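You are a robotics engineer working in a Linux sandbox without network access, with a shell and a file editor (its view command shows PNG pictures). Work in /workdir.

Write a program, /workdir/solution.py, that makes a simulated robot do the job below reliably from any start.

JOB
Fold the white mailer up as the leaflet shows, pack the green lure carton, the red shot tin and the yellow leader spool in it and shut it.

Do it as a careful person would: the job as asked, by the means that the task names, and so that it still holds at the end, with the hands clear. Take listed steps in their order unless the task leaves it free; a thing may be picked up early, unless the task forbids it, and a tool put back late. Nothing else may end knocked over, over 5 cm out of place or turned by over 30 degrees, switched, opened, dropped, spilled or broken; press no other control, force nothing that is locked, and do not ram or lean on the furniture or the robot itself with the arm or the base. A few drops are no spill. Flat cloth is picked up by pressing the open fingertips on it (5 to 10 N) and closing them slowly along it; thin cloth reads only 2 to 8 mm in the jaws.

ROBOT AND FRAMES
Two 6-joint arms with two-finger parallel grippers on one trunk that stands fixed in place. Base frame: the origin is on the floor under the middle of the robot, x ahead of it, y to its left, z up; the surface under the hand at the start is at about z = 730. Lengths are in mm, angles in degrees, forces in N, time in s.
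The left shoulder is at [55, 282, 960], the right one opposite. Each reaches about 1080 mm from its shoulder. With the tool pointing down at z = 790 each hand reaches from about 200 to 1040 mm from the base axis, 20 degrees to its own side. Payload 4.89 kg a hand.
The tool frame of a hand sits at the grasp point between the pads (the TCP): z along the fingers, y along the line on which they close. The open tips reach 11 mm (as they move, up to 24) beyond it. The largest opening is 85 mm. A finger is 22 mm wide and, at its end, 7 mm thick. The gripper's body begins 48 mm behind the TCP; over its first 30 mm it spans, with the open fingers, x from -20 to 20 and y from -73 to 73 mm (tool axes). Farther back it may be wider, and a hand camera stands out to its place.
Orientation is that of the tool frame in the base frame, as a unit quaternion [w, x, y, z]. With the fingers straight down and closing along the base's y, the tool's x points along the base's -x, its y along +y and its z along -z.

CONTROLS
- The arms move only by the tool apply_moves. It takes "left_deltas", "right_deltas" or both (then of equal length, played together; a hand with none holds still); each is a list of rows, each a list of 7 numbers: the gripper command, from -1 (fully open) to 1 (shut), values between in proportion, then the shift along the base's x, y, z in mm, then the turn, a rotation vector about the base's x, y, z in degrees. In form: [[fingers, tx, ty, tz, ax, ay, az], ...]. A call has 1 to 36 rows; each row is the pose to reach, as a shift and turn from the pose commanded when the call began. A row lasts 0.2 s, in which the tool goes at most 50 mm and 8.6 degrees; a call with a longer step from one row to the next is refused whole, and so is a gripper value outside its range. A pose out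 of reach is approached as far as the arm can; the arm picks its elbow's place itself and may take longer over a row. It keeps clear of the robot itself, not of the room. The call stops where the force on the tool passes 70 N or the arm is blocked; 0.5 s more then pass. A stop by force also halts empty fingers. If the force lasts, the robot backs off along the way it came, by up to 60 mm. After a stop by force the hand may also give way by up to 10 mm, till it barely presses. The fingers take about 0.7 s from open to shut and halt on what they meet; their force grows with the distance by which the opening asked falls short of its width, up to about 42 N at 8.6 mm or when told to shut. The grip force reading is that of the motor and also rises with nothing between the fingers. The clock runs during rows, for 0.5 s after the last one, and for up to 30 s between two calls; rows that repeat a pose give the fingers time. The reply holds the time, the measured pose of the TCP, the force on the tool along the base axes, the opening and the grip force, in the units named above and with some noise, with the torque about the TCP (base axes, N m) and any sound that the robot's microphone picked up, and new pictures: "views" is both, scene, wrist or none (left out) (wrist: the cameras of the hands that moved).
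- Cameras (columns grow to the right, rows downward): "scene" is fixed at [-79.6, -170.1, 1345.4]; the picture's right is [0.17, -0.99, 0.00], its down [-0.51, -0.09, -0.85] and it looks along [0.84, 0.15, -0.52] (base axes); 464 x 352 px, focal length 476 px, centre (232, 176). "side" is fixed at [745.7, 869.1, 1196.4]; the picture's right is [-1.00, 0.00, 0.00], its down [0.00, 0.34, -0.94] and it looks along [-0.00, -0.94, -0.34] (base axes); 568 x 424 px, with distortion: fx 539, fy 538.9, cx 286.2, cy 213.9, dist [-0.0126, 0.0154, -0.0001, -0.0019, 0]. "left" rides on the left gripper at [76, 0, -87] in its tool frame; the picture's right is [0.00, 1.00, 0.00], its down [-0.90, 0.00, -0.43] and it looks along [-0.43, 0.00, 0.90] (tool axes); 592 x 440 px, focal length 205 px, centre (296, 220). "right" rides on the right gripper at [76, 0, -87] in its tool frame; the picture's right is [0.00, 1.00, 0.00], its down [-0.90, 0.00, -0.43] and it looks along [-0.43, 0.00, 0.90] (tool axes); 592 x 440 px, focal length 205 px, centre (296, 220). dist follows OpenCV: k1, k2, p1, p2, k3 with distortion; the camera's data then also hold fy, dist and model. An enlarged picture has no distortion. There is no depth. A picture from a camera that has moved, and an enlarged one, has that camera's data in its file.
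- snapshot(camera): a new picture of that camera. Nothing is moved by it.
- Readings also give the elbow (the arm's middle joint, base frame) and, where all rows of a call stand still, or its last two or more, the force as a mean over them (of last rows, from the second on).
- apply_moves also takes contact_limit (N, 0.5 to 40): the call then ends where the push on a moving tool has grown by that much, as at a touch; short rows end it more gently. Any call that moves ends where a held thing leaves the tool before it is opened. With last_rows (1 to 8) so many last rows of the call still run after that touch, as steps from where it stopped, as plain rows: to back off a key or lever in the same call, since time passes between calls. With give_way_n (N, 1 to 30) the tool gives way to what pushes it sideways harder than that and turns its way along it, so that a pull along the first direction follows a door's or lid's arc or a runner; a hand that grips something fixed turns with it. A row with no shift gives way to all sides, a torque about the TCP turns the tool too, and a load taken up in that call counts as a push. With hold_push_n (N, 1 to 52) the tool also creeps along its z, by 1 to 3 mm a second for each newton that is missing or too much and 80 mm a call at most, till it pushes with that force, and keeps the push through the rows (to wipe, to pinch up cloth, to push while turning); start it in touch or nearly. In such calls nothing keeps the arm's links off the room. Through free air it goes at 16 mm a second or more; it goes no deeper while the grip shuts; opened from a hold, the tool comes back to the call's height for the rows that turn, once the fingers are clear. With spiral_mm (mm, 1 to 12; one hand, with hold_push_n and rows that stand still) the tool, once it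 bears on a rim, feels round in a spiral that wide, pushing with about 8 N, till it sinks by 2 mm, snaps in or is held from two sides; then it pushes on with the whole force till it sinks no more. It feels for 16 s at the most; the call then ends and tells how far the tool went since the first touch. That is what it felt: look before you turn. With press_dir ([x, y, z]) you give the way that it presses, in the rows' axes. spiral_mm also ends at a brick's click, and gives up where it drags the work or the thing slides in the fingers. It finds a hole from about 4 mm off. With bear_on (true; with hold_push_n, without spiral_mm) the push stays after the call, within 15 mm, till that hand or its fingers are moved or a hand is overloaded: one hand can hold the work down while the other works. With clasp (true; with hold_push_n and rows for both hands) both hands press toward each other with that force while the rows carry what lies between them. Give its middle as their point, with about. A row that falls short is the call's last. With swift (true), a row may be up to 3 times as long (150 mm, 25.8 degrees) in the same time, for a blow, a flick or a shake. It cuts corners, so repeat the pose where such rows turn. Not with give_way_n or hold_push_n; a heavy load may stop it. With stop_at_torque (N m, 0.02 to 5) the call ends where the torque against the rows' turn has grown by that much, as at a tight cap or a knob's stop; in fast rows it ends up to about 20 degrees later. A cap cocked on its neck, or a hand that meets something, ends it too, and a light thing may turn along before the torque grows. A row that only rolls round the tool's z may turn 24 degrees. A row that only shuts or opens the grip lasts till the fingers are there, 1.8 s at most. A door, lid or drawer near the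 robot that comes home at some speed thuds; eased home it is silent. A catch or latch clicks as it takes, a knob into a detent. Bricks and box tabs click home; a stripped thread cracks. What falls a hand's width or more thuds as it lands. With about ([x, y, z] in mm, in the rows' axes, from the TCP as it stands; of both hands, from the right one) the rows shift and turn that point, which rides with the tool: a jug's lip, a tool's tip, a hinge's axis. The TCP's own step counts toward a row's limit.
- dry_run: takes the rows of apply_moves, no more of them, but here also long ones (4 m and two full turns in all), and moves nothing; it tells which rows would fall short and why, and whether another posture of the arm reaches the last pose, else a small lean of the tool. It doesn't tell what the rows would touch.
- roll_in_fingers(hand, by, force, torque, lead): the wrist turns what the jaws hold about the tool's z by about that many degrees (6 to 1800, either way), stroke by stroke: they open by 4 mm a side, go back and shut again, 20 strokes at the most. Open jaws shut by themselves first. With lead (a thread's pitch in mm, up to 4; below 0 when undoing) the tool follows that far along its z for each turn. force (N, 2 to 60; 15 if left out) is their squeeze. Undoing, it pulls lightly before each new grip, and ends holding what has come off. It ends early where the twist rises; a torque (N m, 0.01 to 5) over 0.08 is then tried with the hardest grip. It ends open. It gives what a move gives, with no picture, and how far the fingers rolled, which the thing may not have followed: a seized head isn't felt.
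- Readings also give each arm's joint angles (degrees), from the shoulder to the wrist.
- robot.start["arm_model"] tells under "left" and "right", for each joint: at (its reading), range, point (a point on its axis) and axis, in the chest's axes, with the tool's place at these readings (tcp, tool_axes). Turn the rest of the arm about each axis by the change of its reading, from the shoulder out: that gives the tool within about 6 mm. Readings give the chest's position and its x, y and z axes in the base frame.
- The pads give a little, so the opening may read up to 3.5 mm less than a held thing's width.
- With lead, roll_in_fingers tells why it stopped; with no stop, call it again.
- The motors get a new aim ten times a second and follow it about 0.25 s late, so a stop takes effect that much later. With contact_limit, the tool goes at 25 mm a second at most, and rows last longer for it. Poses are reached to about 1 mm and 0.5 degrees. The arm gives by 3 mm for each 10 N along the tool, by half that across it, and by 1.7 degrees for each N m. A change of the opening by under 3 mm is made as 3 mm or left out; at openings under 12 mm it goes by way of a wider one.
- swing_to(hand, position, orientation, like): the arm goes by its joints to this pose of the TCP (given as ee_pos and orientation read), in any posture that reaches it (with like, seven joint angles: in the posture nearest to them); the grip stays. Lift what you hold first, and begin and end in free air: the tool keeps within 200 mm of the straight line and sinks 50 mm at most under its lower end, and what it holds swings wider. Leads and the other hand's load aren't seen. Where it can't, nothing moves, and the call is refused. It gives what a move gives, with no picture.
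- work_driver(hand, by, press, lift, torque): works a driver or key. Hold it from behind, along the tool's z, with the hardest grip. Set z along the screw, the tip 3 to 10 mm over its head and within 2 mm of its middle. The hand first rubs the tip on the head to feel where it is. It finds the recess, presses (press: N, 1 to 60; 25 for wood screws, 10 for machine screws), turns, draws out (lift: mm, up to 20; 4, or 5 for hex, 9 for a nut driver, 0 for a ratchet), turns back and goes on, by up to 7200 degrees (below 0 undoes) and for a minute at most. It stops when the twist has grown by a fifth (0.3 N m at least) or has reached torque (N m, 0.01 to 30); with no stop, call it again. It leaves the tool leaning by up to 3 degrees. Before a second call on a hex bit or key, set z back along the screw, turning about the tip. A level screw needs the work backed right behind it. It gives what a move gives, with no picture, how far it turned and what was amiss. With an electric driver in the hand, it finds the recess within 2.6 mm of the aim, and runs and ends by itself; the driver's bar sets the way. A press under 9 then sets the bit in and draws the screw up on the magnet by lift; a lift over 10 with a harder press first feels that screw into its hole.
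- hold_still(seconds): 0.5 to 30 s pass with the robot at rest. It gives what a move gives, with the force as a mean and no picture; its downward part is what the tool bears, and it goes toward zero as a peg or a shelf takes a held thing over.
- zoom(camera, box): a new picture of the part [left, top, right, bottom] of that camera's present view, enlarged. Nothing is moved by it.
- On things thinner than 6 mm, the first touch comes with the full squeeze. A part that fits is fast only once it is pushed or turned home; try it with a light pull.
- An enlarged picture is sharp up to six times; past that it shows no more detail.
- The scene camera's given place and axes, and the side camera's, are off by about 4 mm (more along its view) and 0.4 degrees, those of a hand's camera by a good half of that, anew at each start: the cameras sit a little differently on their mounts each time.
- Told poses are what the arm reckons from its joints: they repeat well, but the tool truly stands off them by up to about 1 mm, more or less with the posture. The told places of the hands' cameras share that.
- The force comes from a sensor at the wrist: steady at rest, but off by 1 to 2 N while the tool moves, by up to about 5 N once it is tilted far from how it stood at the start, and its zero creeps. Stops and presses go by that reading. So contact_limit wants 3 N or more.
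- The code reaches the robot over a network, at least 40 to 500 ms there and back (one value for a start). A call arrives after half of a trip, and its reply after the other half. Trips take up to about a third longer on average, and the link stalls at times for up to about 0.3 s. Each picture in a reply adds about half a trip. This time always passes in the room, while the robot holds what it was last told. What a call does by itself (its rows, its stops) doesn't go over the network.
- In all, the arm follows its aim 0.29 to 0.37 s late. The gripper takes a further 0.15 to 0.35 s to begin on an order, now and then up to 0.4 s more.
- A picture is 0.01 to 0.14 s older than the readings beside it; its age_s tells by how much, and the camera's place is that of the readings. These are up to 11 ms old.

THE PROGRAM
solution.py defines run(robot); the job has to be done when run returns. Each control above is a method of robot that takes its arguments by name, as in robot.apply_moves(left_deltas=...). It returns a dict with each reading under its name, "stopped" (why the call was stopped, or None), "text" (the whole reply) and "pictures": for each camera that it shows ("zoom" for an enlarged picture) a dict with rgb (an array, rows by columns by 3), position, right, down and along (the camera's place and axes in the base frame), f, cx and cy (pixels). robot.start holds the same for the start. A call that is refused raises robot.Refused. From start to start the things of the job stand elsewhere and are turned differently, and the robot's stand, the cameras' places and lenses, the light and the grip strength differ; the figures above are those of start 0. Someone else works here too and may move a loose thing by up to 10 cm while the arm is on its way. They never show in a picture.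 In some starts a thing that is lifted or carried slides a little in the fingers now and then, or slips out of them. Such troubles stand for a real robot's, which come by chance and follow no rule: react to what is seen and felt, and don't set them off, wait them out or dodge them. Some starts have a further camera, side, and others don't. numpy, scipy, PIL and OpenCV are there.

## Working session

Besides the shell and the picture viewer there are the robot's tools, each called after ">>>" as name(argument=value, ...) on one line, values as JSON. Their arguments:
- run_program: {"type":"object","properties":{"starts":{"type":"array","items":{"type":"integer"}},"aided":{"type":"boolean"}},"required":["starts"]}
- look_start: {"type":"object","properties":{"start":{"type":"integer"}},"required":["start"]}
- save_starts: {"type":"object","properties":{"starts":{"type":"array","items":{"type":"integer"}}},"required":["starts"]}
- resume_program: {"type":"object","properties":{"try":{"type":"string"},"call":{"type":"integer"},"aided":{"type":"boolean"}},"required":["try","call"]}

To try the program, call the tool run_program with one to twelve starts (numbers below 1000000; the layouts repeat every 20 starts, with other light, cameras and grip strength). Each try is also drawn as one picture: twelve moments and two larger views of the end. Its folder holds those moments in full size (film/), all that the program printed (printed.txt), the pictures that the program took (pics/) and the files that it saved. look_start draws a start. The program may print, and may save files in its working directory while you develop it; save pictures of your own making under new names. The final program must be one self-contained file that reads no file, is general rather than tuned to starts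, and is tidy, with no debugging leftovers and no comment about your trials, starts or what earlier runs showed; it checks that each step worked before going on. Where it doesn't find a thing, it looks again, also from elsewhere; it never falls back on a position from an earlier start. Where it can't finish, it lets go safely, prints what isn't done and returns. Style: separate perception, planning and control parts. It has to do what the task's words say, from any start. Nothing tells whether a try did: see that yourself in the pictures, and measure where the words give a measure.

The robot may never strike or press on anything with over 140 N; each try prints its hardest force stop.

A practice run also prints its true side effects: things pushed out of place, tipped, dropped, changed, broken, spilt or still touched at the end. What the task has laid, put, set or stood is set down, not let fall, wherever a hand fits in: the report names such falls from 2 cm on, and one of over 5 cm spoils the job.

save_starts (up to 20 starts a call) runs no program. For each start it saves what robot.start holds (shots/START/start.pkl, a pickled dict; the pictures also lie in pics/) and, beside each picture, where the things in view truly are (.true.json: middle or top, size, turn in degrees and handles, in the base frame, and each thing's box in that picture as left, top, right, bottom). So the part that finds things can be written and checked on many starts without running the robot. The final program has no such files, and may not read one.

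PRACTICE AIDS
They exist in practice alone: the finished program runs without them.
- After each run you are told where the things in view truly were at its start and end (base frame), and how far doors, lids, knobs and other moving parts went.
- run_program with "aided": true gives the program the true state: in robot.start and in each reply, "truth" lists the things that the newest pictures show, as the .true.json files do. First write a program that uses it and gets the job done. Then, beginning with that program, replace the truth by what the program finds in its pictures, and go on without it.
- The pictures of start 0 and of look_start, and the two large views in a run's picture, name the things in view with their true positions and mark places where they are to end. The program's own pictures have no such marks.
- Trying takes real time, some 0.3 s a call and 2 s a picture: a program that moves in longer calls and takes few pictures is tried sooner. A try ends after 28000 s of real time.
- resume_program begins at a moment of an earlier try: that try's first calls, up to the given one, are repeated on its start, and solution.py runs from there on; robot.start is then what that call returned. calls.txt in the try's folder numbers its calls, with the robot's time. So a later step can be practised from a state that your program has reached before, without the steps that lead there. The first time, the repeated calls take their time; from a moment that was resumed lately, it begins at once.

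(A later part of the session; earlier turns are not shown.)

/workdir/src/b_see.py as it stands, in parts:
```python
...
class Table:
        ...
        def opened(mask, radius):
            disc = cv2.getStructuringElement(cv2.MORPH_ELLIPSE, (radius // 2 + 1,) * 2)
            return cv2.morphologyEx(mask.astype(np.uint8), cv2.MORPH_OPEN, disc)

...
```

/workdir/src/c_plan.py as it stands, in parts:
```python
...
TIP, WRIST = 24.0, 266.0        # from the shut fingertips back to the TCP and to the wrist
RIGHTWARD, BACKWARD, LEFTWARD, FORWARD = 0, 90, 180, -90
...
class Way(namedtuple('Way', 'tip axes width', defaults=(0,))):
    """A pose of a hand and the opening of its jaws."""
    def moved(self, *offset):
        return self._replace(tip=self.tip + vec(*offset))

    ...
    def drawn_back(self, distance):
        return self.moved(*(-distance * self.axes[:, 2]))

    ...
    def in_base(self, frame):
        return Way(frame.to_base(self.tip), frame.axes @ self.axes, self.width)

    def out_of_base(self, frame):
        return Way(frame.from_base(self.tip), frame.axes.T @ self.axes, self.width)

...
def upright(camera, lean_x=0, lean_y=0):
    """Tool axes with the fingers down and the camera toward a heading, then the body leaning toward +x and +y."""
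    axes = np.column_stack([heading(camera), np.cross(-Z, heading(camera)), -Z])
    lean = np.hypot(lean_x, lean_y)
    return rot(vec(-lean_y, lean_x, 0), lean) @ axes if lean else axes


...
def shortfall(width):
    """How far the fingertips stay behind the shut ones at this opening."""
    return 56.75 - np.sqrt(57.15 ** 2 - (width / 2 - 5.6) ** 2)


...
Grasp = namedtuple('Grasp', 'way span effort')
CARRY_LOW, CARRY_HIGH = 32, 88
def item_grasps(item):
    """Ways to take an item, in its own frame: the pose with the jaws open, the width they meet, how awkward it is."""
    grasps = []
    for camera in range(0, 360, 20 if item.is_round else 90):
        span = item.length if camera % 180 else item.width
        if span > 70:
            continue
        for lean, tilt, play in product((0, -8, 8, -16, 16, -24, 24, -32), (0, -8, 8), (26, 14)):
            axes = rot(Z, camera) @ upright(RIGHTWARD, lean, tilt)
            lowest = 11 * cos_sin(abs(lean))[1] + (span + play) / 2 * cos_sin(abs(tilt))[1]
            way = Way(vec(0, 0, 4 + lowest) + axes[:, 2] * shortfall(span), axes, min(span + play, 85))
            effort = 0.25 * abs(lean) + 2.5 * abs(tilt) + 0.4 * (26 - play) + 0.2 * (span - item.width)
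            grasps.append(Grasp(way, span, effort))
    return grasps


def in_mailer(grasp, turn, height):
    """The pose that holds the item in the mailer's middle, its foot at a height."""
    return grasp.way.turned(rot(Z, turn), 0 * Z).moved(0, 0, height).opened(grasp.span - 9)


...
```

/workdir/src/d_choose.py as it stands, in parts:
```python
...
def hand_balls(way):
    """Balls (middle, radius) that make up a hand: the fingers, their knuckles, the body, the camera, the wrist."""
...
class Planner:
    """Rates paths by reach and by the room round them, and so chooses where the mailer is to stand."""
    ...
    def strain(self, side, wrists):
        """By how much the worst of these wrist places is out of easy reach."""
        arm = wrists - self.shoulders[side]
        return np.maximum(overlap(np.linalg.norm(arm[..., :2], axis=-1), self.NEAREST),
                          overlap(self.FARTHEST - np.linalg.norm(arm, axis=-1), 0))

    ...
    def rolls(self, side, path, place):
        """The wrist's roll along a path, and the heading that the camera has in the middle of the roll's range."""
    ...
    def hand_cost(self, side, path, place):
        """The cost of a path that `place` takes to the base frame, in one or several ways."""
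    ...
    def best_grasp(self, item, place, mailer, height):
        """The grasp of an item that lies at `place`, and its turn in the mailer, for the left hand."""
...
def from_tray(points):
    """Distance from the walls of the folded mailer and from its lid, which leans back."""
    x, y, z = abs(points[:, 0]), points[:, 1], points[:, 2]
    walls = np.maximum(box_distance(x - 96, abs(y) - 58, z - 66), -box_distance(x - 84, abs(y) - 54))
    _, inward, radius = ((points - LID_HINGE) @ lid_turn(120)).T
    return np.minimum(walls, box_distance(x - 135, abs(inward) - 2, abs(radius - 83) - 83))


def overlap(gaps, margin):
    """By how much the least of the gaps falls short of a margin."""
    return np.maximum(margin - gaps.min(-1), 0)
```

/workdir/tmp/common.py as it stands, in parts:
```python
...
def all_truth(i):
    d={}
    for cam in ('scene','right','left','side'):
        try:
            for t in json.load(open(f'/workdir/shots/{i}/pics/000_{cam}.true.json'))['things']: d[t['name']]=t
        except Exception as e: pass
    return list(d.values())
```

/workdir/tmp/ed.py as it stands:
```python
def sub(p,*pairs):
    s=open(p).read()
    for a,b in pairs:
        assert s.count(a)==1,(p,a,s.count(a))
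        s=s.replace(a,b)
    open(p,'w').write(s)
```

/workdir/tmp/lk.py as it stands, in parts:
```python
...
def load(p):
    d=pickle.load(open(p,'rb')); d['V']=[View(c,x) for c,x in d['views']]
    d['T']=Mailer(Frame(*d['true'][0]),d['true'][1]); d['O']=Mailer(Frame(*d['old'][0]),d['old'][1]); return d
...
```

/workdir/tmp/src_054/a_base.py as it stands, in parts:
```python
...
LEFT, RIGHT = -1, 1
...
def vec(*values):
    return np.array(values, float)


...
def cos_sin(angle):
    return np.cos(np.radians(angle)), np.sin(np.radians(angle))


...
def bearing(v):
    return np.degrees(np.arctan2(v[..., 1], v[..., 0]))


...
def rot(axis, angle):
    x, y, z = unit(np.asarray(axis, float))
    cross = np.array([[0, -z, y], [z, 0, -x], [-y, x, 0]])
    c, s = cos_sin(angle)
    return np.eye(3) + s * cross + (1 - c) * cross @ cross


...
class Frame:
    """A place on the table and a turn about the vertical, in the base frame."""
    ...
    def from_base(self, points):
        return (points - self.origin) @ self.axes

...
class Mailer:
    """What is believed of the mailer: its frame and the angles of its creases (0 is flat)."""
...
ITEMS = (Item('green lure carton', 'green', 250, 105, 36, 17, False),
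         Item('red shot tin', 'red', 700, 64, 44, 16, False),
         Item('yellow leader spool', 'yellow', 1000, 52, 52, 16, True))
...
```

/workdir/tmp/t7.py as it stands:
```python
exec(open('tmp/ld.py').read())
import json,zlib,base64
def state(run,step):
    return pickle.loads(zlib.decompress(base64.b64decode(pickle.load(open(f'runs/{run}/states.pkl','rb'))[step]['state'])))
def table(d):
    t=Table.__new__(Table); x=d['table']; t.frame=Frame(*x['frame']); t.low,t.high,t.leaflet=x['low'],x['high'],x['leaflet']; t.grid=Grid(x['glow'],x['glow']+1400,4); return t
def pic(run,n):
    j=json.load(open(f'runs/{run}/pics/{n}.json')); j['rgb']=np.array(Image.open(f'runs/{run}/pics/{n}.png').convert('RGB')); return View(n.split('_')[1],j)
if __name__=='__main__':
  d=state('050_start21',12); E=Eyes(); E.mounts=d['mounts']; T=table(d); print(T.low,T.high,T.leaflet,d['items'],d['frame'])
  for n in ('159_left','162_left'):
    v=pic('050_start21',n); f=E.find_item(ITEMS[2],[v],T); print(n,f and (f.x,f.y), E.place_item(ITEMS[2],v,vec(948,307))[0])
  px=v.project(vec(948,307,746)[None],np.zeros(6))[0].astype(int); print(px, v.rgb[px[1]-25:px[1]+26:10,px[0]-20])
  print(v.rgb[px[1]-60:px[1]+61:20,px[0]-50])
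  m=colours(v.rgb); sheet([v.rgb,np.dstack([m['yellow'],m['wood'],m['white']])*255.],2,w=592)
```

>>> run_program(starts=[44,52,53,65], aided=true)

```text
start 44: the program ran to its end; ended at 466 s after 270 calls; force stops 0; side effects: none; picture: runs/055_start44/film.png
truly, at the start (base frame, mm): white mailer middle [490.0, -194.0, 731.0], turned -138.0 degrees; green lure carton middle [621.0, 53.0, 738.0], turned -7.0 degrees; white mailer inside top [493.0, -197.0, 733.0], turned -138.0 degrees; red shot tin middle [790.0, 111.0, 738.0], turned -151.0 degrees; yellow leader spool middle [735.0, 223.0, 738.0], turned 47.0 degrees; white mailer lid middle [606.0, -324.0, 731.0], turned to -0.0 degrees (shut 90.0, open 0.0); white mailer left lid wing middle [685.0, -254.0, 731.0], turned to 0.0 degrees (shut 90.0, open 0.0); white mailer back wall middle [549.0, -259.0, 731.0], turned to -0.0 degrees (shut 90.0, open 0.0); white mailer left back ear middle [633.0, -182.0, 731.0], turned to 0.0 degrees (shut 90.0, open 0.0); white mailer tuck flap middle [661.0, -386.0, 731.0], turned to 0.0 degrees (shut 90.0, open 0.0); white mailer right lid wing middle [528.0, -394.0, 731.0], turned to 0.0 degrees (shut 90.0, open 0.0); white mailer right back ear middle [462.0, -335.0, 731.0], turned to 0.0 degrees (shut 90.0, open 0.0); white mailer left outer wall middle [583.0, -111.0, 731.0], turned to -0.0 degrees (shut 90.0, open 0.0); white mailer left wall top middle [609.0, -87.0, 731.0], turned to 0.0 degrees (shut 90.0, open 0.0); white mailer left inner wall middle [635.0, -65.0, 731.0], turned to 0.0 degrees (shut 90.0, open 0.0); white mailer right outer wall middle [397.0, -277.0, 731.0], turned to -0.0 degrees (shut 90.0, open 0.0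)
truly, at the end (base frame, mm): white mailer middle [528.0, -55.0, 731.0], turned -160.0 degrees; green lure carton middle [527.0, -53.0, 741.0], turned 20.0 degrees; white mailer inside top [529.0, -59.0, 733.0], turned -160.0 degrees; red shot tin middle [528.0, -54.0, 758.0], turned -160.0 degrees; yellow leader spool middle [528.0, -55.0, 774.0], turned 67.0 degrees; white mailer left wall top middle [612.0, -24.0, 794.0], turned to 93.2 degrees (shut 90.0, open 0.0); white mailer right wall top middle [443.0, -86.0, 795.0], turned to 85.6 degrees (shut 90.0, open 0.0); white mailer left front ear middle [601.0, 6.0, 762.0], turned to 89.5 degrees (shut 90.0, open 0.0); white mailer left lid wing middle [603.0, -28.0, 770.0], turned to 94.2 degrees (shut 90.0, open 0.0); white mailer left outer wall middle [616.0, -23.0, 763.0], turned to 89.6 degrees (shut 90.0, open 0.0); white mailer left inner wall middle [609.0, -25.0, 763.0], turned to 86.2 degrees (shut 90.0, open 0.0); white mailer right back ear middle [454.0, -115.0, 761.0], turned to 89.5 degrees (shut 90.0, open 0.0); white mailer right outer wall middle [440.0, -87.0, 763.0], turned to 89.6 degrees (shut 90.0, open 0.0); white mailer right lid wing middle [453.0, -83.0, 770.0], turned to 94.1 degrees (shut 90.0, open 0.0); white mailer left back ear middle [623.0, -53.0, 761.0], turned to 89.5 degrees (shut 90.0, open 0.0); white mailer right inner wall middle [447.0, -85.0, 764.0], turned to 93.7 degrees (shut 90.0, open 0.0)
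truly, parts that move: white mailer lid turns from 90 (shut) to 0 (open) degrees: -0 at the start, -77 to 90.5 on the way, 90.5 at the end; white mailer left lid wing turns from 90 (shut) to 0 (open) degrees: 0 at the start, 0 to 94.5 on the way, 94.2 at the end; white mailer back wall turns from 90 (shut) to 0 (open) degrees: -0 at the start, -0.1 to 162.1 on the way, 91.2 at the end; white mailer left back ear turns from 90 (shut) to 0 (open) degrees: 0 at the start, -75 to 92.5 on the way, 89.5 at the end; white mailer tuck flap turns from 90 (shut) to 0 (open) degrees: 0 at the start, 0 to 115.7 on the way, 89.1 at the end; white mailer right lid wing turns from 90 (shut) to 0 (open) degrees: 0 at the start, 0 to 94.3 on the way, 94.1 at the end; white mailer right back ear turns from 90 (shut) to 0 (open) degrees: 0 at the start, -75 to 92.8 on the way, 89.5 at the end; white mailer left outer wall turns from 90 (shut) to 0 (open) degrees: -0 at the start, -0 to 90.4 on the way, 89.6 at the end
DRAG [ 58. -65.   0.]
SHOVE 148 [51. 73. 11.]
   look156 reckon[-63.4 -61.7 -10.7] | vision[-1.3 -0.3  0.3] li-37(-37) a0.65
SHOVE 211 [90.  2. -8.]
   look218 reckon[-88.6 -16.3   8.7] | vision[-0.7  0.4  0.5] LW1(nan) li-35(-37) RW-1(1) a0.79
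0@0 1@6 2@30 3@39 4@54 5@63 6@73 7@82 8@91 9@101 10@112 11@137 12@165 13@208 14@247 15@256 16@262
END 270 466.3

start 52: the program ran to its end; ended at 469 s after 273 calls; force stops 0; side effects: none; picture: runs/055_start52/film.png
truly, at the start (base frame, mm): white mailer middle [458.0, -162.0, 731.0], turned -127.0 degrees; green lure carton middle [697.0, 87.0, 738.0], turned -16.0 degrees; white mailer inside top [461.0, -164.0, 733.0], turned -127.0 degrees; red shot tin middle [750.0, -27.0, 738.0], turned 144.0 degrees; yellow leader spool middle [833.0, 61.0, 738.0], turned 64.0 degrees; white mailer tuck flap middle [663.0, -317.0, 731.0], turned to -0.0 degrees (shut 90.0, open 0.0); white mailer right lid wing middle [534.0, -351.0, 731.0], turned to 0.0 degrees (shut 90.0, open 0.0); white mailer lid middle [597.0, -267.0, 731.0], turned to -0.0 degrees (shut 90.0, open 0.0); white mailer left inner wall middle [575.0, -7.0, 731.0], turned to 0.0 degrees (shut 90.0, open 0.0); white mailer left wall top middle [555.0, -35.0, 731.0], turned to 0.0 degrees (shut 90.0, open 0.0); white mailer left front ear middle [459.0, -18.0, 731.0], turned to -0.0 degrees (shut 90.0, open 0.0); white mailer left outer wall middle [534.0, -62.0, 731.0], turned to -0.0 degrees (shut 90.0, open 0.0); white mailer right back ear middle [458.0, -306.0, 731.0], turned to 0.0 degrees (shut 90.0, open 0.0); white mailer back wall middle [528.0, -215.0, 731.0], turned to -0.0 degrees (shut 90.0, open 0.0); white mailer left lid wing middle [661.0, -184.0, 731.0], turned to 0.0 degrees (shut 90.0, open 0.0); white mailer left back ear middle [597.0, -123.0, 731.0], turned to 0.0 degrees (shut 90.0, open 0.0)
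truly, at the end (base frame, mm): white mailer middle [571.0, -67.0, 731.0], turned -151.0 degrees; green lure carton middle [572.0, -66.0, 741.0], turned 30.0 degrees; white mailer inside top [573.0, -71.0, 733.0], turned -151.0 degrees; red shot tin middle [571.0, -67.0, 758.0], turned -151.0 degrees; yellow leader spool middle [574.0, -68.0, 774.0], turned 93.0 degrees; white mailer left wall top middle [650.0, -23.0, 794.0], turned to 93.0 degrees (shut 90.0, open 0.0); white mailer right wall top middle [492.0, -112.0, 795.0], turned to 86.6 degrees (shut 90.0, open 0.0); white mailer left front ear middle [634.0, 5.0, 762.0], turned to 89.5 degrees (shut 90.0, open 0.0); white mailer left lid wing middle [641.0, -29.0, 770.0], turned to 94.1 degrees (shut 90.0, open 0.0); white mailer left outer wall middle [653.0, -21.0, 763.0], turned to 89.6 degrees (shut 90.0, open 0.0); white mailer left inner wall middle [646.0, -25.0, 763.0], turned to 86.3 degrees (shut 90.0, open 0.0); white mailer right back ear middle [508.0, -139.0, 761.0], turned to 89.5 degrees (shut 90.0, open 0.0); white mailer right outer wall middle [490.0, -113.0, 763.0], turned to 89.6 degrees (shut 90.0, open 0.0); white mailer right lid wing middle [501.0, -107.0, 770.0], turned to 94.0 degrees (shut 90.0, open 0.0); white mailer left back ear middle [665.0, -50.0, 761.0], turned to 89.5 degrees (shut 90.0, open 0.0); white mailer right inner wall middle [496.0, -110.0, 764.0], turned to 92.7 degrees (shut 90.0, open 0.0)
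truly, parts that move: white mailer tuck flap turns from 90 (shut) to 0 (open) degrees: -0 at the start, -0 to 113.2 on the way, 89.2 at the end; white mailer right lid wing turns from 90 (shut) to 0 (open) degrees: 0 at the start, 0 to 94.3 on the way, 94 at the end; white mailer lid turns from 90 (shut) to 0 (open) degrees: -0 at the start, -77 to 90.4 on the way, 90.4 at the end; white mailer left inner wall turns from 90 (shut) to 0 (open) degrees: 0 at the start, 0 to 99.8 on the way, 86.3 at the end; white mailer left wall top turns from 90 (shut) to 0 (open) degrees: 0 at the start, 0 to 99.1 on the way, 93 at the end; white mailer left front ear turns from 90 (shut) to 0 (open) degrees: -0 at the start, -0 to 91.2 on the way, 89.5 at the end; white mailer left outer wall turns from 90 (shut) to 0 (open) degrees: -0 at the start, -0 to 90.4 on the way, 89.6 at the end; white mailer right back ear turns from 90 (shut) to 0 (open) degrees: 0 at the start, -74.4 to 91.6 on the way, 89.5 at the end
DRAG [34. 81. -0.]
SHOVE 151 [86. 18.  1.]
   look159 reckon[-85.9 -17.2  -1.2] | vision[-0.1 -0.4 -0.4] li-36(-37) a0.78
SHOVE 214 [-94.  24.  14.]
   look221 reckon[ 85.3 -48.  -14.7] | vision[ 0.7 -0.  -0.3] LW-1(1) li-36(-37) RW2(nan) a0.88
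0@0 1@6 2@30 3@39 4@54 5@63 6@73 7@82 8@88 9@99 10@110 11@140 12@168 13@211 14@250 15@259 16@265
END 273 469.1

start 53: the program ran to its end; ended at 504 s after 265 calls; force stops 0; side effects: none; picture: runs/055_start53/film.png
truly, at the start (base frame, mm): white mailer middle [610.0, -49.0, 731.0], turned -146.0 degrees; green lure carton middle [904.0, 83.0, 738.0], turned 41.0 degrees; white mailer inside top [612.0, -53.0, 733.0], turned -146.0 degrees; red shot tin middle [937.0, 296.0, 738.0], turned 56.0 degrees; yellow leader spool middle [870.0, 205.0, 738.0], turned -94.0 degrees; white mailer back wall middle [659.0, -122.0, 731.0], turned to -0.0 degrees (shut 90.0, open 0.0); white mailer right back ear middle [564.0, -186.0, 731.0], turned to 0.0 degrees (shut 90.0, open 0.0); white mailer right lid wing middle [621.0, -253.0, 731.0], turned to 0.0 degrees (shut 90.0, open 0.0); white mailer lid middle [708.0, -193.0, 731.0], turned to -0.0 degrees (shut 90.0, open 0.0); white mailer right outer wall middle [506.0, -120.0, 731.0], turned to -0.0 degrees (shut 90.0, open 0.0); white mailer tuck flap middle [755.0, -262.0, 731.0], turned to -0.0 degrees (shut 90.0, open 0.0); white mailer right wall top middle [478.0, -140.0, 731.0], turned to 0.0 degrees (shut 90.0, open 0.0); white mailer left lid wing middle [795.0, -134.0, 731.0], turned to 0.0 degrees (shut 90.0, open 0.0); white mailer left back ear middle [753.0, -56.0, 731.0], turned to 0.0 degrees (shut 90.0, open 0.0); white mailer right inner wall middle [449.0, -159.0, 731.0], turned to 0.0 degrees (shut 90.0, open 0.0); white mailer left front ear middle [656.0, 87.0, 731.0], turned to -0.0 degrees (shut 90.0, open 0.0)
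truly, at the end (base frame, mm): white mailer middle [591.0, -5.0, 731.0], turned -134.0 degrees; green lure carton middle [592.0, -4.0, 741.0], turned 46.0 degrees; white mailer inside top [594.0, -8.0, 733.0], turned -134.0 degrees; red shot tin middle [591.0, -5.0, 758.0], turned 46.0 degrees; yellow leader spool middle [591.0, -7.0, 774.0], turned -48.0 degrees; white mailer left wall top middle [654.0, 59.0, 794.0], turned to 92.6 degrees (shut 90.0, open 0.0); white mailer right wall top middle [528.0, -70.0, 795.0], turned to 87.8 degrees (shut 90.0, open 0.0); white mailer left front ear middle [632.0, 81.0, 762.0], turned to 89.5 degrees (shut 90.0, open 0.0); white mailer left lid wing middle [648.0, 52.0, 770.0], turned to 94.1 degrees (shut 90.0, open 0.0); white mailer left outer wall middle [657.0, 62.0, 763.0], turned to 89.6 degrees (shut 90.0, open 0.0); white mailer left inner wall middle [652.0, 57.0, 763.0], turned to 86.7 degrees (shut 90.0, open 0.0); white mailer right back ear middle [550.0, -91.0, 761.0], turned to 89.5 degrees (shut 90.0, open 0.0); white mailer right outer wall middle [526.0, -72.0, 763.0], turned to 89.6 degrees (shut 90.0, open 0.0); white mailer right lid wing middle [536.0, -63.0, 769.0], turned to 94.1 degrees (shut 90.0, open 0.0); white mailer left back ear middle [676.0, 38.0, 761.0], turned to 89.5 degrees (shut 90.0, open 0.0); white mailer right inner wall middle [531.0, -67.0, 764.0], turned to 91.6 degrees (shut 90.0, open 0.0)
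truly, parts that move: white mailer back wall turns from 90 (shut) to 0 (open) degrees: -0 at the start, -0.1 to 162.4 on the way, 91.2 at the end; white mailer right back ear turns from 90 (shut) to 0 (open) degrees: 0 at the start, -75.8 to 92.8 on the way, 89.5 at the end; white mailer right lid wing turns from 90 (shut) to 0 (open) degrees: 0 at the start, 0 to 94.5 on the way, 94.1 at the end; white mailer lid turns from 90 (shut) to 0 (open) degrees: -0 at the start, -77.6 to 90.7 on the way, 90.7 at the end; white mailer right outer wall turns from 90 (shut) to 0 (open) degrees: -0 at the start, -0 to 90.5 on the way, 89.6 at the end; white mailer tuck flap turns from 90 (shut) to 0 (open) degrees: -0 at the start, -0 to 113.9 on the way, 88.9 at the end; white mailer right wall top turns from 90 (shut) to 0 (open) degrees: 0 at the start, 0 to 97.8 on the way, 87.8 at the end; white mailer left lid wing turns from 90 (shut) to 0 (open) degrees: 0 at the start, 0 to 94.5 on the way, 94.1 at the end
DRAG [70. 27.  0.]
SHOVE 143 [32. 67.  7.]
   look151 reckon[-38.9 -61.6  -7.1] | vision[-0.   0.   0.4] li-37(-38) a0.76
SHOVE 206 [26. 65. -7.]
   look213 reckon[-17.4 -66.8   6.5] | vision[-0.4  1.3  0.2] LW2(nan) li-37(-38) RW0(1) a0.87
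   look223 reckon[ 1.3  0.4 -0.1] | vision[-1.   0.8 -0.3] li-32(-38) a0.78
   look227 reckon[-1.2  0.6 -0.3] | vision[-1.1  1.   0.1] li-32(-38) a0.82
0@0 1@6 2@30 3@39 4@55 5@61 6@70 7@79 8@85 9@94 10@102 11@125 12@160 13@203 14@242 15@251 16@257
END 265 503.6

start 65: the program ran to its end; ended at 350 s after 191 calls; force stops 0; side effects: none; picture: runs/055_start65/film.png
truly, at the start (base frame, mm): white mailer middle [672.0, -99.0, 731.0], turned -139.0 degrees; green lure carton middle [911.0, 47.0, 738.0], turned -42.0 degrees; white mailer inside top [674.0, -102.0, 733.0], turned -139.0 degrees; red shot tin middle [997.0, 63.0, 738.0], turned -123.0 degrees; yellow leader spool middle [983.0, 170.0, 738.0], turned 99.0 degrees; white mailer right back ear middle [641.0, -240.0, 731.0], turned to 0.0 degrees (shut 90.0, open 0.0); white mailer right lid wing middle [706.0, -300.0, 731.0], turned to 0.0 degrees (shut 90.0, open 0.0); white mailer right inner wall middle [524.0, -226.0, 731.0], turned to 0.0 degrees (shut 90.0, open 0.0); white mailer right wall top middle [550.0, -203.0, 731.0], turned to 0.0 degrees (shut 90.0, open 0.0); white mailer right outer wall middle [577.0, -180.0, 731.0], turned to -0.0 degrees (shut 90.0, open 0.0); white mailer back wall middle [729.0, -166.0, 731.0], turned to -0.0 degrees (shut 90.0, open 0.0); white mailer lid middle [785.0, -231.0, 731.0], turned to -0.0 degrees (shut 90.0, open 0.0); white mailer left front ear middle [702.0, 42.0, 731.0], turned to -0.0 degrees (shut 90.0, open 0.0); white mailer right front ear middle [528.0, -108.0, 731.0], turned to -0.0 degrees (shut 90.0, open 0.0); white mailer tuck flap middle [839.0, -294.0, 731.0], turned to -0.0 degrees (shut 90.0,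 open 0.0); white mailer front wall middle [615.0, -32.0, 731.0], turned to -0.0 degrees (shut 90.0, open 0.0)
truly, at the end (base frame, mm): white mailer middle [626.0, -127.0, 731.0], turned -128.0 degrees; green lure carton middle [624.0, -127.0, 741.0], turned -128.0 degrees; white mailer inside top [629.0, -130.0, 733.0], turned -128.0 degrees; red shot tin middle [1004.0, 70.0, 738.0], turned -123.0 degrees; yellow leader spool middle [983.0, 170.0, 738.0], turned 99.0 degrees; white mailer right lid wing middle [633.0, -267.0, 837.0], turned to 1.2 degrees (shut 90.0, open 0.0); white mailer right wall top middle [570.0, -198.0, 794.0], turned to 91.7 degrees (shut 90.0, open 0.0); white mailer right back ear middle [595.0, -218.0, 762.0], turned to 89.5 degrees (shut 90.0, open 0.0); white mailer right outer wall middle [568.0, -201.0, 763.0], turned to 89.6 degrees (shut 90.0, open 0.0); white mailer right inner wall middle [572.0, -195.0, 763.0], turned to 87.7 degrees (shut 90.0, open 0.0); leaflet middle [1100.0, -51.0, 863.0], turned -135.0 degrees; white mailer right front ear middle [545.0, -179.0, 762.0], turned to 89.5 degrees (shut 90.0, open 0.0); white mailer lid middle [698.0, -185.0, 837.0], turned to -39.0 degrees (shut 90.0, open 0.0); white mailer tuck flap middle [740.0, -217.0, 900.0], turned to 0.5 degrees (shut 90.0, open 0.0); white mailer back wall middle [670.0, -163.0, 763.0], turned to 89.2 degrees (shut 90.0, open 0.0); white mailer front wall middle [581.0, -92.0, 763.0], turned to 89.8 degrees (shut 90.0, open 0.0)
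truly, parts that move: white mailer right back ear turns from 90 (shut) to 0 (open) degrees: 0 at the start, -76 to 92.1 on the way, 89.5 at the end; white mailer right lid wing turns from 90 (shut) to 0 (open) degrees: 0 at the start, 0 to 1.4 on the way, 1.2 at the end; white mailer right inner wall turns from 90 (shut) to 0 (open) degrees: 0 at the start, 0 to 103.3 on the way, 87.7 at the end; white mailer right wall top turns from 90 (shut) to 0 (open) degrees: 0 at the start, 0 to 98.5 on the way, 91.7 at the end; white mailer right outer wall turns from 90 (shut) to 0 (open) degrees: -0 at the start, -0 to 90.5 on the way, 89.6 at the end; white mailer back wall turns from 90 (shut) to 0 (open) degrees: -0 at the start, -0.1 to 162.4 on the way, 89.2 at the end; white mailer lid turns from 90 (shut) to 0 (open) degrees: -0 at the start, -77.4 to 1.2 on the way, -39 at the end; white mailer left front ear turns from 90 (shut) to 0 (open) degrees: -0 at the start, -0 to 90.6 on the way, 89.5 at the end
DRAG [92. 34.  0.]
   !143 stopped in row 4 (left hand): the held thing left the tool; the commanded pose is now the measured one
   !149 left hand out of reach, approached as far as the arm can: row 9 (row 9: joint 3 at its end (1 is at the shoulder); short by 4.0 mm and 6.0 degrees)
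FAILED packing the red shot tin 149 Failure('an arm could not follow its path') ['<lambda>:1228', 'pack:1576', 'take:1829', 'take:1540', 'move:1735', 'move:1239', 'move:1176']
   now [ 0.4 -0.3 -0.6] RBE90 RI88 RT92 RO90 ba89 li-39 RFE90 fr90 [85.2, 85.2]
   !162 left hand out of reach, approached as far as the arm can: row 9 (row 9: joint 3 at its end (1 is at the shoulder); short by 5.0 mm and 7.0 degrees)
FAILED packing the red shot tin 162 Failure('an arm could not follow its path') ['<lambda>:1228', 'pack:1576', 'take:1829', 'take:1540', 'move:1735', 'move:1239', 'move:1176']
   now [ 0.4 -0.4 -0.6] RBE90 RI88 RT92 RO90 ba89 li-39 RFE90 fr90 [85.2, 85.2]
   !175 left hand out of reach, approached as far as the arm can: row 9 (row 9: joint 3 at its end (1 is at the shoulder); short by 4.0 mm and 6.0 degrees)
FAILED packing the red shot tin 175 Failure('an arm could not follow its path') ['<lambda>:1228', 'pack:1576', 'take:1829', 'take:1540', 'move:1735', 'move:1239', 'move:1176']
   now [ 0.4 -0.1 -0.7] RBE90 RI88 RT92 RO90 ba89 li-39 RFE90 fr90 [85.2, 85.2]
   !188 left hand out of reach, approached as far as the arm can: row 9 (row 9: joint 3 at its end (1 is at the shoulder); short by 4.0 mm and 6.0 degrees)
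FAILED packing the red shot tin 188 Failure('an arm could not follow its path') ['<lambda>:1228', 'pack:1576', 'take:1829', 'take:1540', 'move:1735', 'move:1239', 'move:1176']
   now [ 0.5 -0.2 -0.8] RBE90 RI88 RT92 RO90 ba89 li-39 RFE90 fr90 [85.2, 85.2]
0@0 1@6 2@30 3@39 4@55 5@61 6@71 7@80 8@89 9@98 10@109 11@132
```

```bash
cd /workdir; sed -n '/--- 11/,$p' runs/055_start65/moves.txt | cut -d'|' -f1 | head -14; cat > tmp/t12.py <<'E'
exec(open('tmp/t8.py').read().rsplit("if __name__",1)[0])
def planner(d):
    P=Planner.__new__(Planner); P.shoulders=d['shoulders']; P.items={i:Frame(*d['items'][i.name]) for i in ITEMS if i.name in d['items']}; P.table=table(d); return P
if __name__=='__main__':
  d=state('055_start65',11); P=planner(d); M=Mailer(Frame(*d['frame']),d['angles']); it=ITEMS[1]; P.items.pop(it)
  for f in (Frame(997,63,57),Frame(1004,70,57)):
    g,t=P.best_grasp(it,f,M,20); w=g.way.in_base(f)
    print(w.tip,w.axes[:,2]*100,w.axes[:,0]*100,g.span,w.width,t,[np.linalg.norm(w.moved(0,0,h).drawn_back(WRIST).tip-P.shoulders[LEFT]).round() for h in (0,35,70)],P.hand_cost(LEFT,[w],np.asarray))
  s=pickle.load(open('shots/5/start.pkl','rb')); print(s['arm_model']['left'], s['left_joint angles'], s['left_ee_pos'])
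E
python3 tmp/t12.py
```

```text
--- 11 packing the red shot tin
133 t275.7 l*[-150.   -50.3  170.1] e[ 0.  -0.3  0.1] F[-0.   0.5 -0.9] w85.2 
   look135 reckon[ 0.2 -0.5 -0.5] 
138 t279.4 l*[-355.3  104.1  109.7] e[-0.7 -1.1 -0.3] F[-0.2  0.1 -0.6] w85.2 
140 t281.9 l*[-380.8  174.1   44.2] e[-0.1 -0.5 -0.1] F[-0.5 -0.3  0.4] w85.2 
142 t284.9 l*[-380.1  174.7    9.5] e[ 0.4 -0.6  0.3] F[-0.4 -0.   0.3] w85.2 
   !143 stopped in row 4 (left hand): the held thing left the tool; the commanded pose is now the measured one
144 t288.9 l*[-380.2  175.5   11.5] e[0.3 0.1 2.3] F[ 0.2 -0.1  3.9] w55.6 
145 t291.0 l*[-380.2  175.3    9.4] e[ 0.2 -0.1  0.1] F[-0.9  0.6  0.1] w85.2 
146 t292.5 l*[-380.6  175.6   99.4] e[-0.1  0.2  0.1] F[-0.6 -0.  -0.2] w85.2 
147 t293.9 l*[-353.9  105.5  110.1] e[0.1 0.1 0.1] F[-0.3  0.7 -0.1] w85.2 
   !149 left hand out of reach, approached as far as the arm can: row 9 (row 9: joint 3 at its end (1 is at the shoulder); short by 4.0 mm and 6.0 degrees)
149 t297.3 l*[-366.2  128.6   97.2] e[0. 0. 0.] F[-0.   0.2  0. ] w85.2 
155 t307.4 l*[-149.6  -49.1  170. ] e[0.4 0.9 0. ] F[-0.6  0.1 -0.5] w85.2 
[999.5  62.3 739.3] [ 41.4 -10.7 -90.4] [-75.1  52.2 -40.5] 64 85 180 [np.float64(893.0), np.float64(894.0), np.float64(897.0)] 7.512517627855345
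[1006.7   68.3  734.7] [ 44.4 -28.9 -84.8] [ 71.1 -46.2  53. ] 64 85 180 [np.float64(873.0), np.float64(874.0), np.float64(876.0)] 0.0
{'at': [8.51, 7.95, 0.0, 101.73, 109.68, 90.0, 8.55], 'range': [[-170.0, 170.0], [-95.0, 112.0], [0.0, 0.0], [2.0, 164.0], [-66.0, 273.0], [-170.0, 170.0], [-175.0, 175.0]], 'point': [[60.0, 420.0, 0.0], [39.6, 283.5, 0.0], [39.6, 283.5, 0.0], [117.1, 404.4, 420.9], [482.1, 349.7, 288.9], [463.3, 224.1, 288.9], [562.2, 209.3, 188.9]], 'axis': [[0.0, 0.0, -1.0], [0.148, 0.989, 0.0], [0.0, 0.0, 0.0], [0.148, 0.989, 0.0], [-0.148, -0.989, 0.0], [0.989, -0.148, 0.0001], [-0.0001, 0.0, 1.0]], 'slides': [False, False, False, False, False, False, False], 'tcp': [562.2, 209.4, 46.9], 'tool_axes': [[-1.0, -0.0007, -0.0001], [-0.0007, 1.0, 0.0], [0.0001, 0.0, -1.0]]} [8.5, 7.9, 0.0, 101.7, 109.7, 90.0, 8.6] [562.4, 209.2, 1007.0]
```

```bash
cd /workdir; cat > tmp/t13.py <<'E'
exec(open('tmp/t12.py').read().rsplit("if __name__",1)[0])
def describe(g):
    a=g.way.axes; cam=bearing(np.cross(a[:,1],-Z)); l=rot(Z,-cam)@-a[:,2]
    return f'{g.span}/{np.degrees(np.arcsin(l[0])):.0f}/{np.degrees(np.arcsin(l[1])):.0f}'
def parts(P,g,turn,place,M,h):
    take,put=g.way.in_base(place),in_mailer(g,turn,h).opened(g.span+6); rolls,_=P.rolls(LEFT,[take,put.in_base(M.frame)],np.asarray)
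    balls=np.array(hand_balls(take.out_of_base(M.frame))+hand_balls(put))
    return dict(hand=P.hand_cost(LEFT,[take,take.moved(0,0,CARRY_LOW)],np.asarray),strain=3*P.strain(LEFT,np.array([take.moved(0,0,CARRY_LOW).drawn_back(WRIST).tip])),tray=2*overlap(from_tray(balls[:,:3])-balls[:,3],0),roll=2*overlap(175-abs(rolls),20),eff=g.effort)
def cases():
    seen=set()
    for run in sorted(glob.glob('runs/05[0-9]*')+glob.glob('runs/049*'))[::-1]:
        n=int(run.split('start')[1])%20
        if not os.path.exists(run+'/states.pkl') or 10 not in pickle.load(open(run+'/states.pkl','rb')) or n in seen: continue
        seen.add(n); d=state(run[5:],10); th={t['name']:t for t in common.all_truth(n)}
        yield n,d,{it:Frame(*th[it.name]['centre'][:2],th[it.name]['yaw']) for it in ITEMS}
if __name__=='__main__':
  for n,d,fs in sorted(cases(),key=lambda c:c[0]):
    P=planner(d); P.items=dict(fs); M=Mailer(Frame(*d['frame']),d['angles']); out=[]; h=3
    for it in ITEMS:
        P.items.pop(it); g,t=P.best_grasp(it,fs[it],M,h); c=parts(P,g,t,fs[it],M,h); h+=it.height
        out.append(describe(g)+''.join(f' {k}{v:.0f}' for k,v in c.items() if v>1 and k!='eff'))
    print(n,' | '.join(out))
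E
python3 tmp/t13.py
```

```text
0 36/-8/-0 | 44/0/0 | 52/-16/0
1 36/0/0 tray2 | 44/0/0 | 52/8/-0
2 36/16/0 tray2 | 44/0/0 | 52/0/0
3 36/0/0 tray2 | 44/0/0 | 52/0/0
4 36/0/0 tray2 | 44/0/0 | 52/0/0
5 36/-16/0 tray2 | 64/24/7 hand11 strain11 | 52/16/-0
6 36/0/0 tray2 | 44/0/0 | 52/0/0
7 36/0/0 tray2 | 44/8/0 | 52/0/0
8 36/8/0 | 44/0/0 | 52/0/0
9 36/0/0 tray2 | 44/0/0 | 52/0/0
10 36/0/0 tray2 | 44/0/0 | 52/0/0
11 36/0/0 tray2 | 44/0/0 | 52/16/0
12 36/0/0 tray2 | 44/0/0 | 52/0/0
13 36/16/0 hand28 tray2 | 44/0/0 | 52/0/0
14 36/0/0 tray2 | 44/0/0 | 52/0/0
15 36/0/0 tray2 | 64/24/0 | 52/0/0
16 36/0/0 tray2 | 44/0/0 | 52/0/0
17 36/0/0 tray2 | 44/0/0 | 52/0/0
18 36/0/0 tray2 | 44/0/0 | 52/0/0
19 36/0/0 tray2 | 44/0/0 | 52/0/0
```

```bash
cd /workdir; python3 - <<'E'
exec(open('tmp/ed.py').read())
sub('src/c_plan.py',
('''        for lean, tilt, play in product((0, -8, 8, -16, 16, -24, 24, -32), (0, -8, 8), (26, 14)):
            axes = rot(Z, camera) @ upright(RIGHTWARD, lean, tilt)
            lowest = 11 * cos_sin(abs(lean))[1] + (span + play) / 2 * cos_sin(abs(tilt))[1]
            way = Way(vec(0, 0, 4 + lowest) + axes[:, 2] * shortfall(span), axes, min(span + play, 85))
            effort = 0.25 * abs(lean) + 2.5 * abs(tilt) + 0.4 * (26 - play) + 0.2 * (span - item.width)
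            grasps.append(Grasp(way, span, effort))
''','''        for lean, play in product(range(-36, 37, 6), (26, 14)):
            axes = rot(Z, camera) @ upright(RIGHTWARD, lean)
            height = 3.5 + 11 * cos_sin(abs(lean))[1]
            way = Way(height * Z + axes[:, 2] * shortfall(span), axes, min(span + play, 85))
            grasps.append(Grasp(way, span, 0.3 * abs(lean) + 0.4 * (26 - play) + 0.2 * (span - item.width)))
'''))
E
cat > tmp/t14.py <<'E'
exec(open('tmp/t13.py').read().rsplit("if __name__",1)[0])
for n,d,fs in cases():
    if n not in (5,13): continue
    P=planner(d); P.items=dict(fs); M=Mailer(Frame(*d['frame']),d['angles']); k=1 if n==5 else 0; it=ITEMS[k]; h=(3,20)[k]
    for i in ITEMS[:k+1]: P.items.pop(i)
    print(n,P.table.frame.from_base(fs[it].origin),fs[it].yaw-P.table.frame.yaw,P.table.leaflet)
    L=[(parts(P,g,t,fs[it],M,h),g,t) for g in item_grasps(it) for t in (0,180)]
    for c,g,t in sorted(L,key=lambda x:sum(v for k,v in x[0].items() if k!='strain'))[:7]: print('  ',describe(g),t,g.way.width,{k:round(float(v)) for k,v in c.items()})
E
python3 tmp/t14.py
```

```text
5 [-344.6  116.     0. ] -348.00000762939453 (np.float64(-531.7442610362378), np.float64(-124.45075281302297), np.float64(200.8184105982449))
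   64/30/0 0 85 {'hand': 0, 'strain': 0, 'tray': 0, 'roll': 0, 'eff': 13}
   64/36/0 0 85 {'hand': 0, 'strain': 0, 'tray': 0, 'roll': 0, 'eff': 15}
   64/30/0 0 78 {'hand': 0, 'strain': 0, 'tray': 0, 'roll': 0, 'eff': 18}
   64/36/0 0 78 {'hand': 0, 'strain': 0, 'tray': 0, 'roll': 0, 'eff': 20}
   64/24/0 0 85 {'hand': 32, 'strain': 32, 'tray': 0, 'roll': 0, 'eff': 11}
   64/24/0 0 78 {'hand': 32, 'strain': 32, 'tray': 0, 'roll': 0, 'eff': 16}
   64/-30/0 180 85 {'hand': 1, 'strain': 0, 'tray': 32, 'roll': 5, 'eff': 13}
13 [-302.   113.3    0. ] -184.0 (np.float64(-554.3717164502533), np.float64(-135.76450198781714), np.float64(141.4213562373094))
   36/-12/0 0 50 {'hand': 29, 'strain': 0, 'tray': 2, 'roll': 0, 'eff': 8}
   36/-12/0 180 50 {'hand': 29, 'strain': 0, 'tray': 2, 'roll': 0, 'eff': 8}
   36/12/-0 0 50 {'hand': 29, 'strain': 0, 'tray': 2, 'roll': 0, 'eff': 8}
   36/12/-0 180 50 {'hand': 29, 'strain': 0, 'tray': 2, 'roll': 0, 'eff': 8}
   36/-12/0 0 62 {'hand': 36, 'strain': 0, 'tray': 2, 'roll': 0, 'eff': 4}
   36/-12/0 180 62 {'hand': 36, 'strain': 0, 'tray': 2, 'roll': 0, 'eff': 4}
   36/12/-0 0 62 {'hand': 36, 'strain': 0, 'tray': 2, 'roll': 0, 'eff': 4}
```

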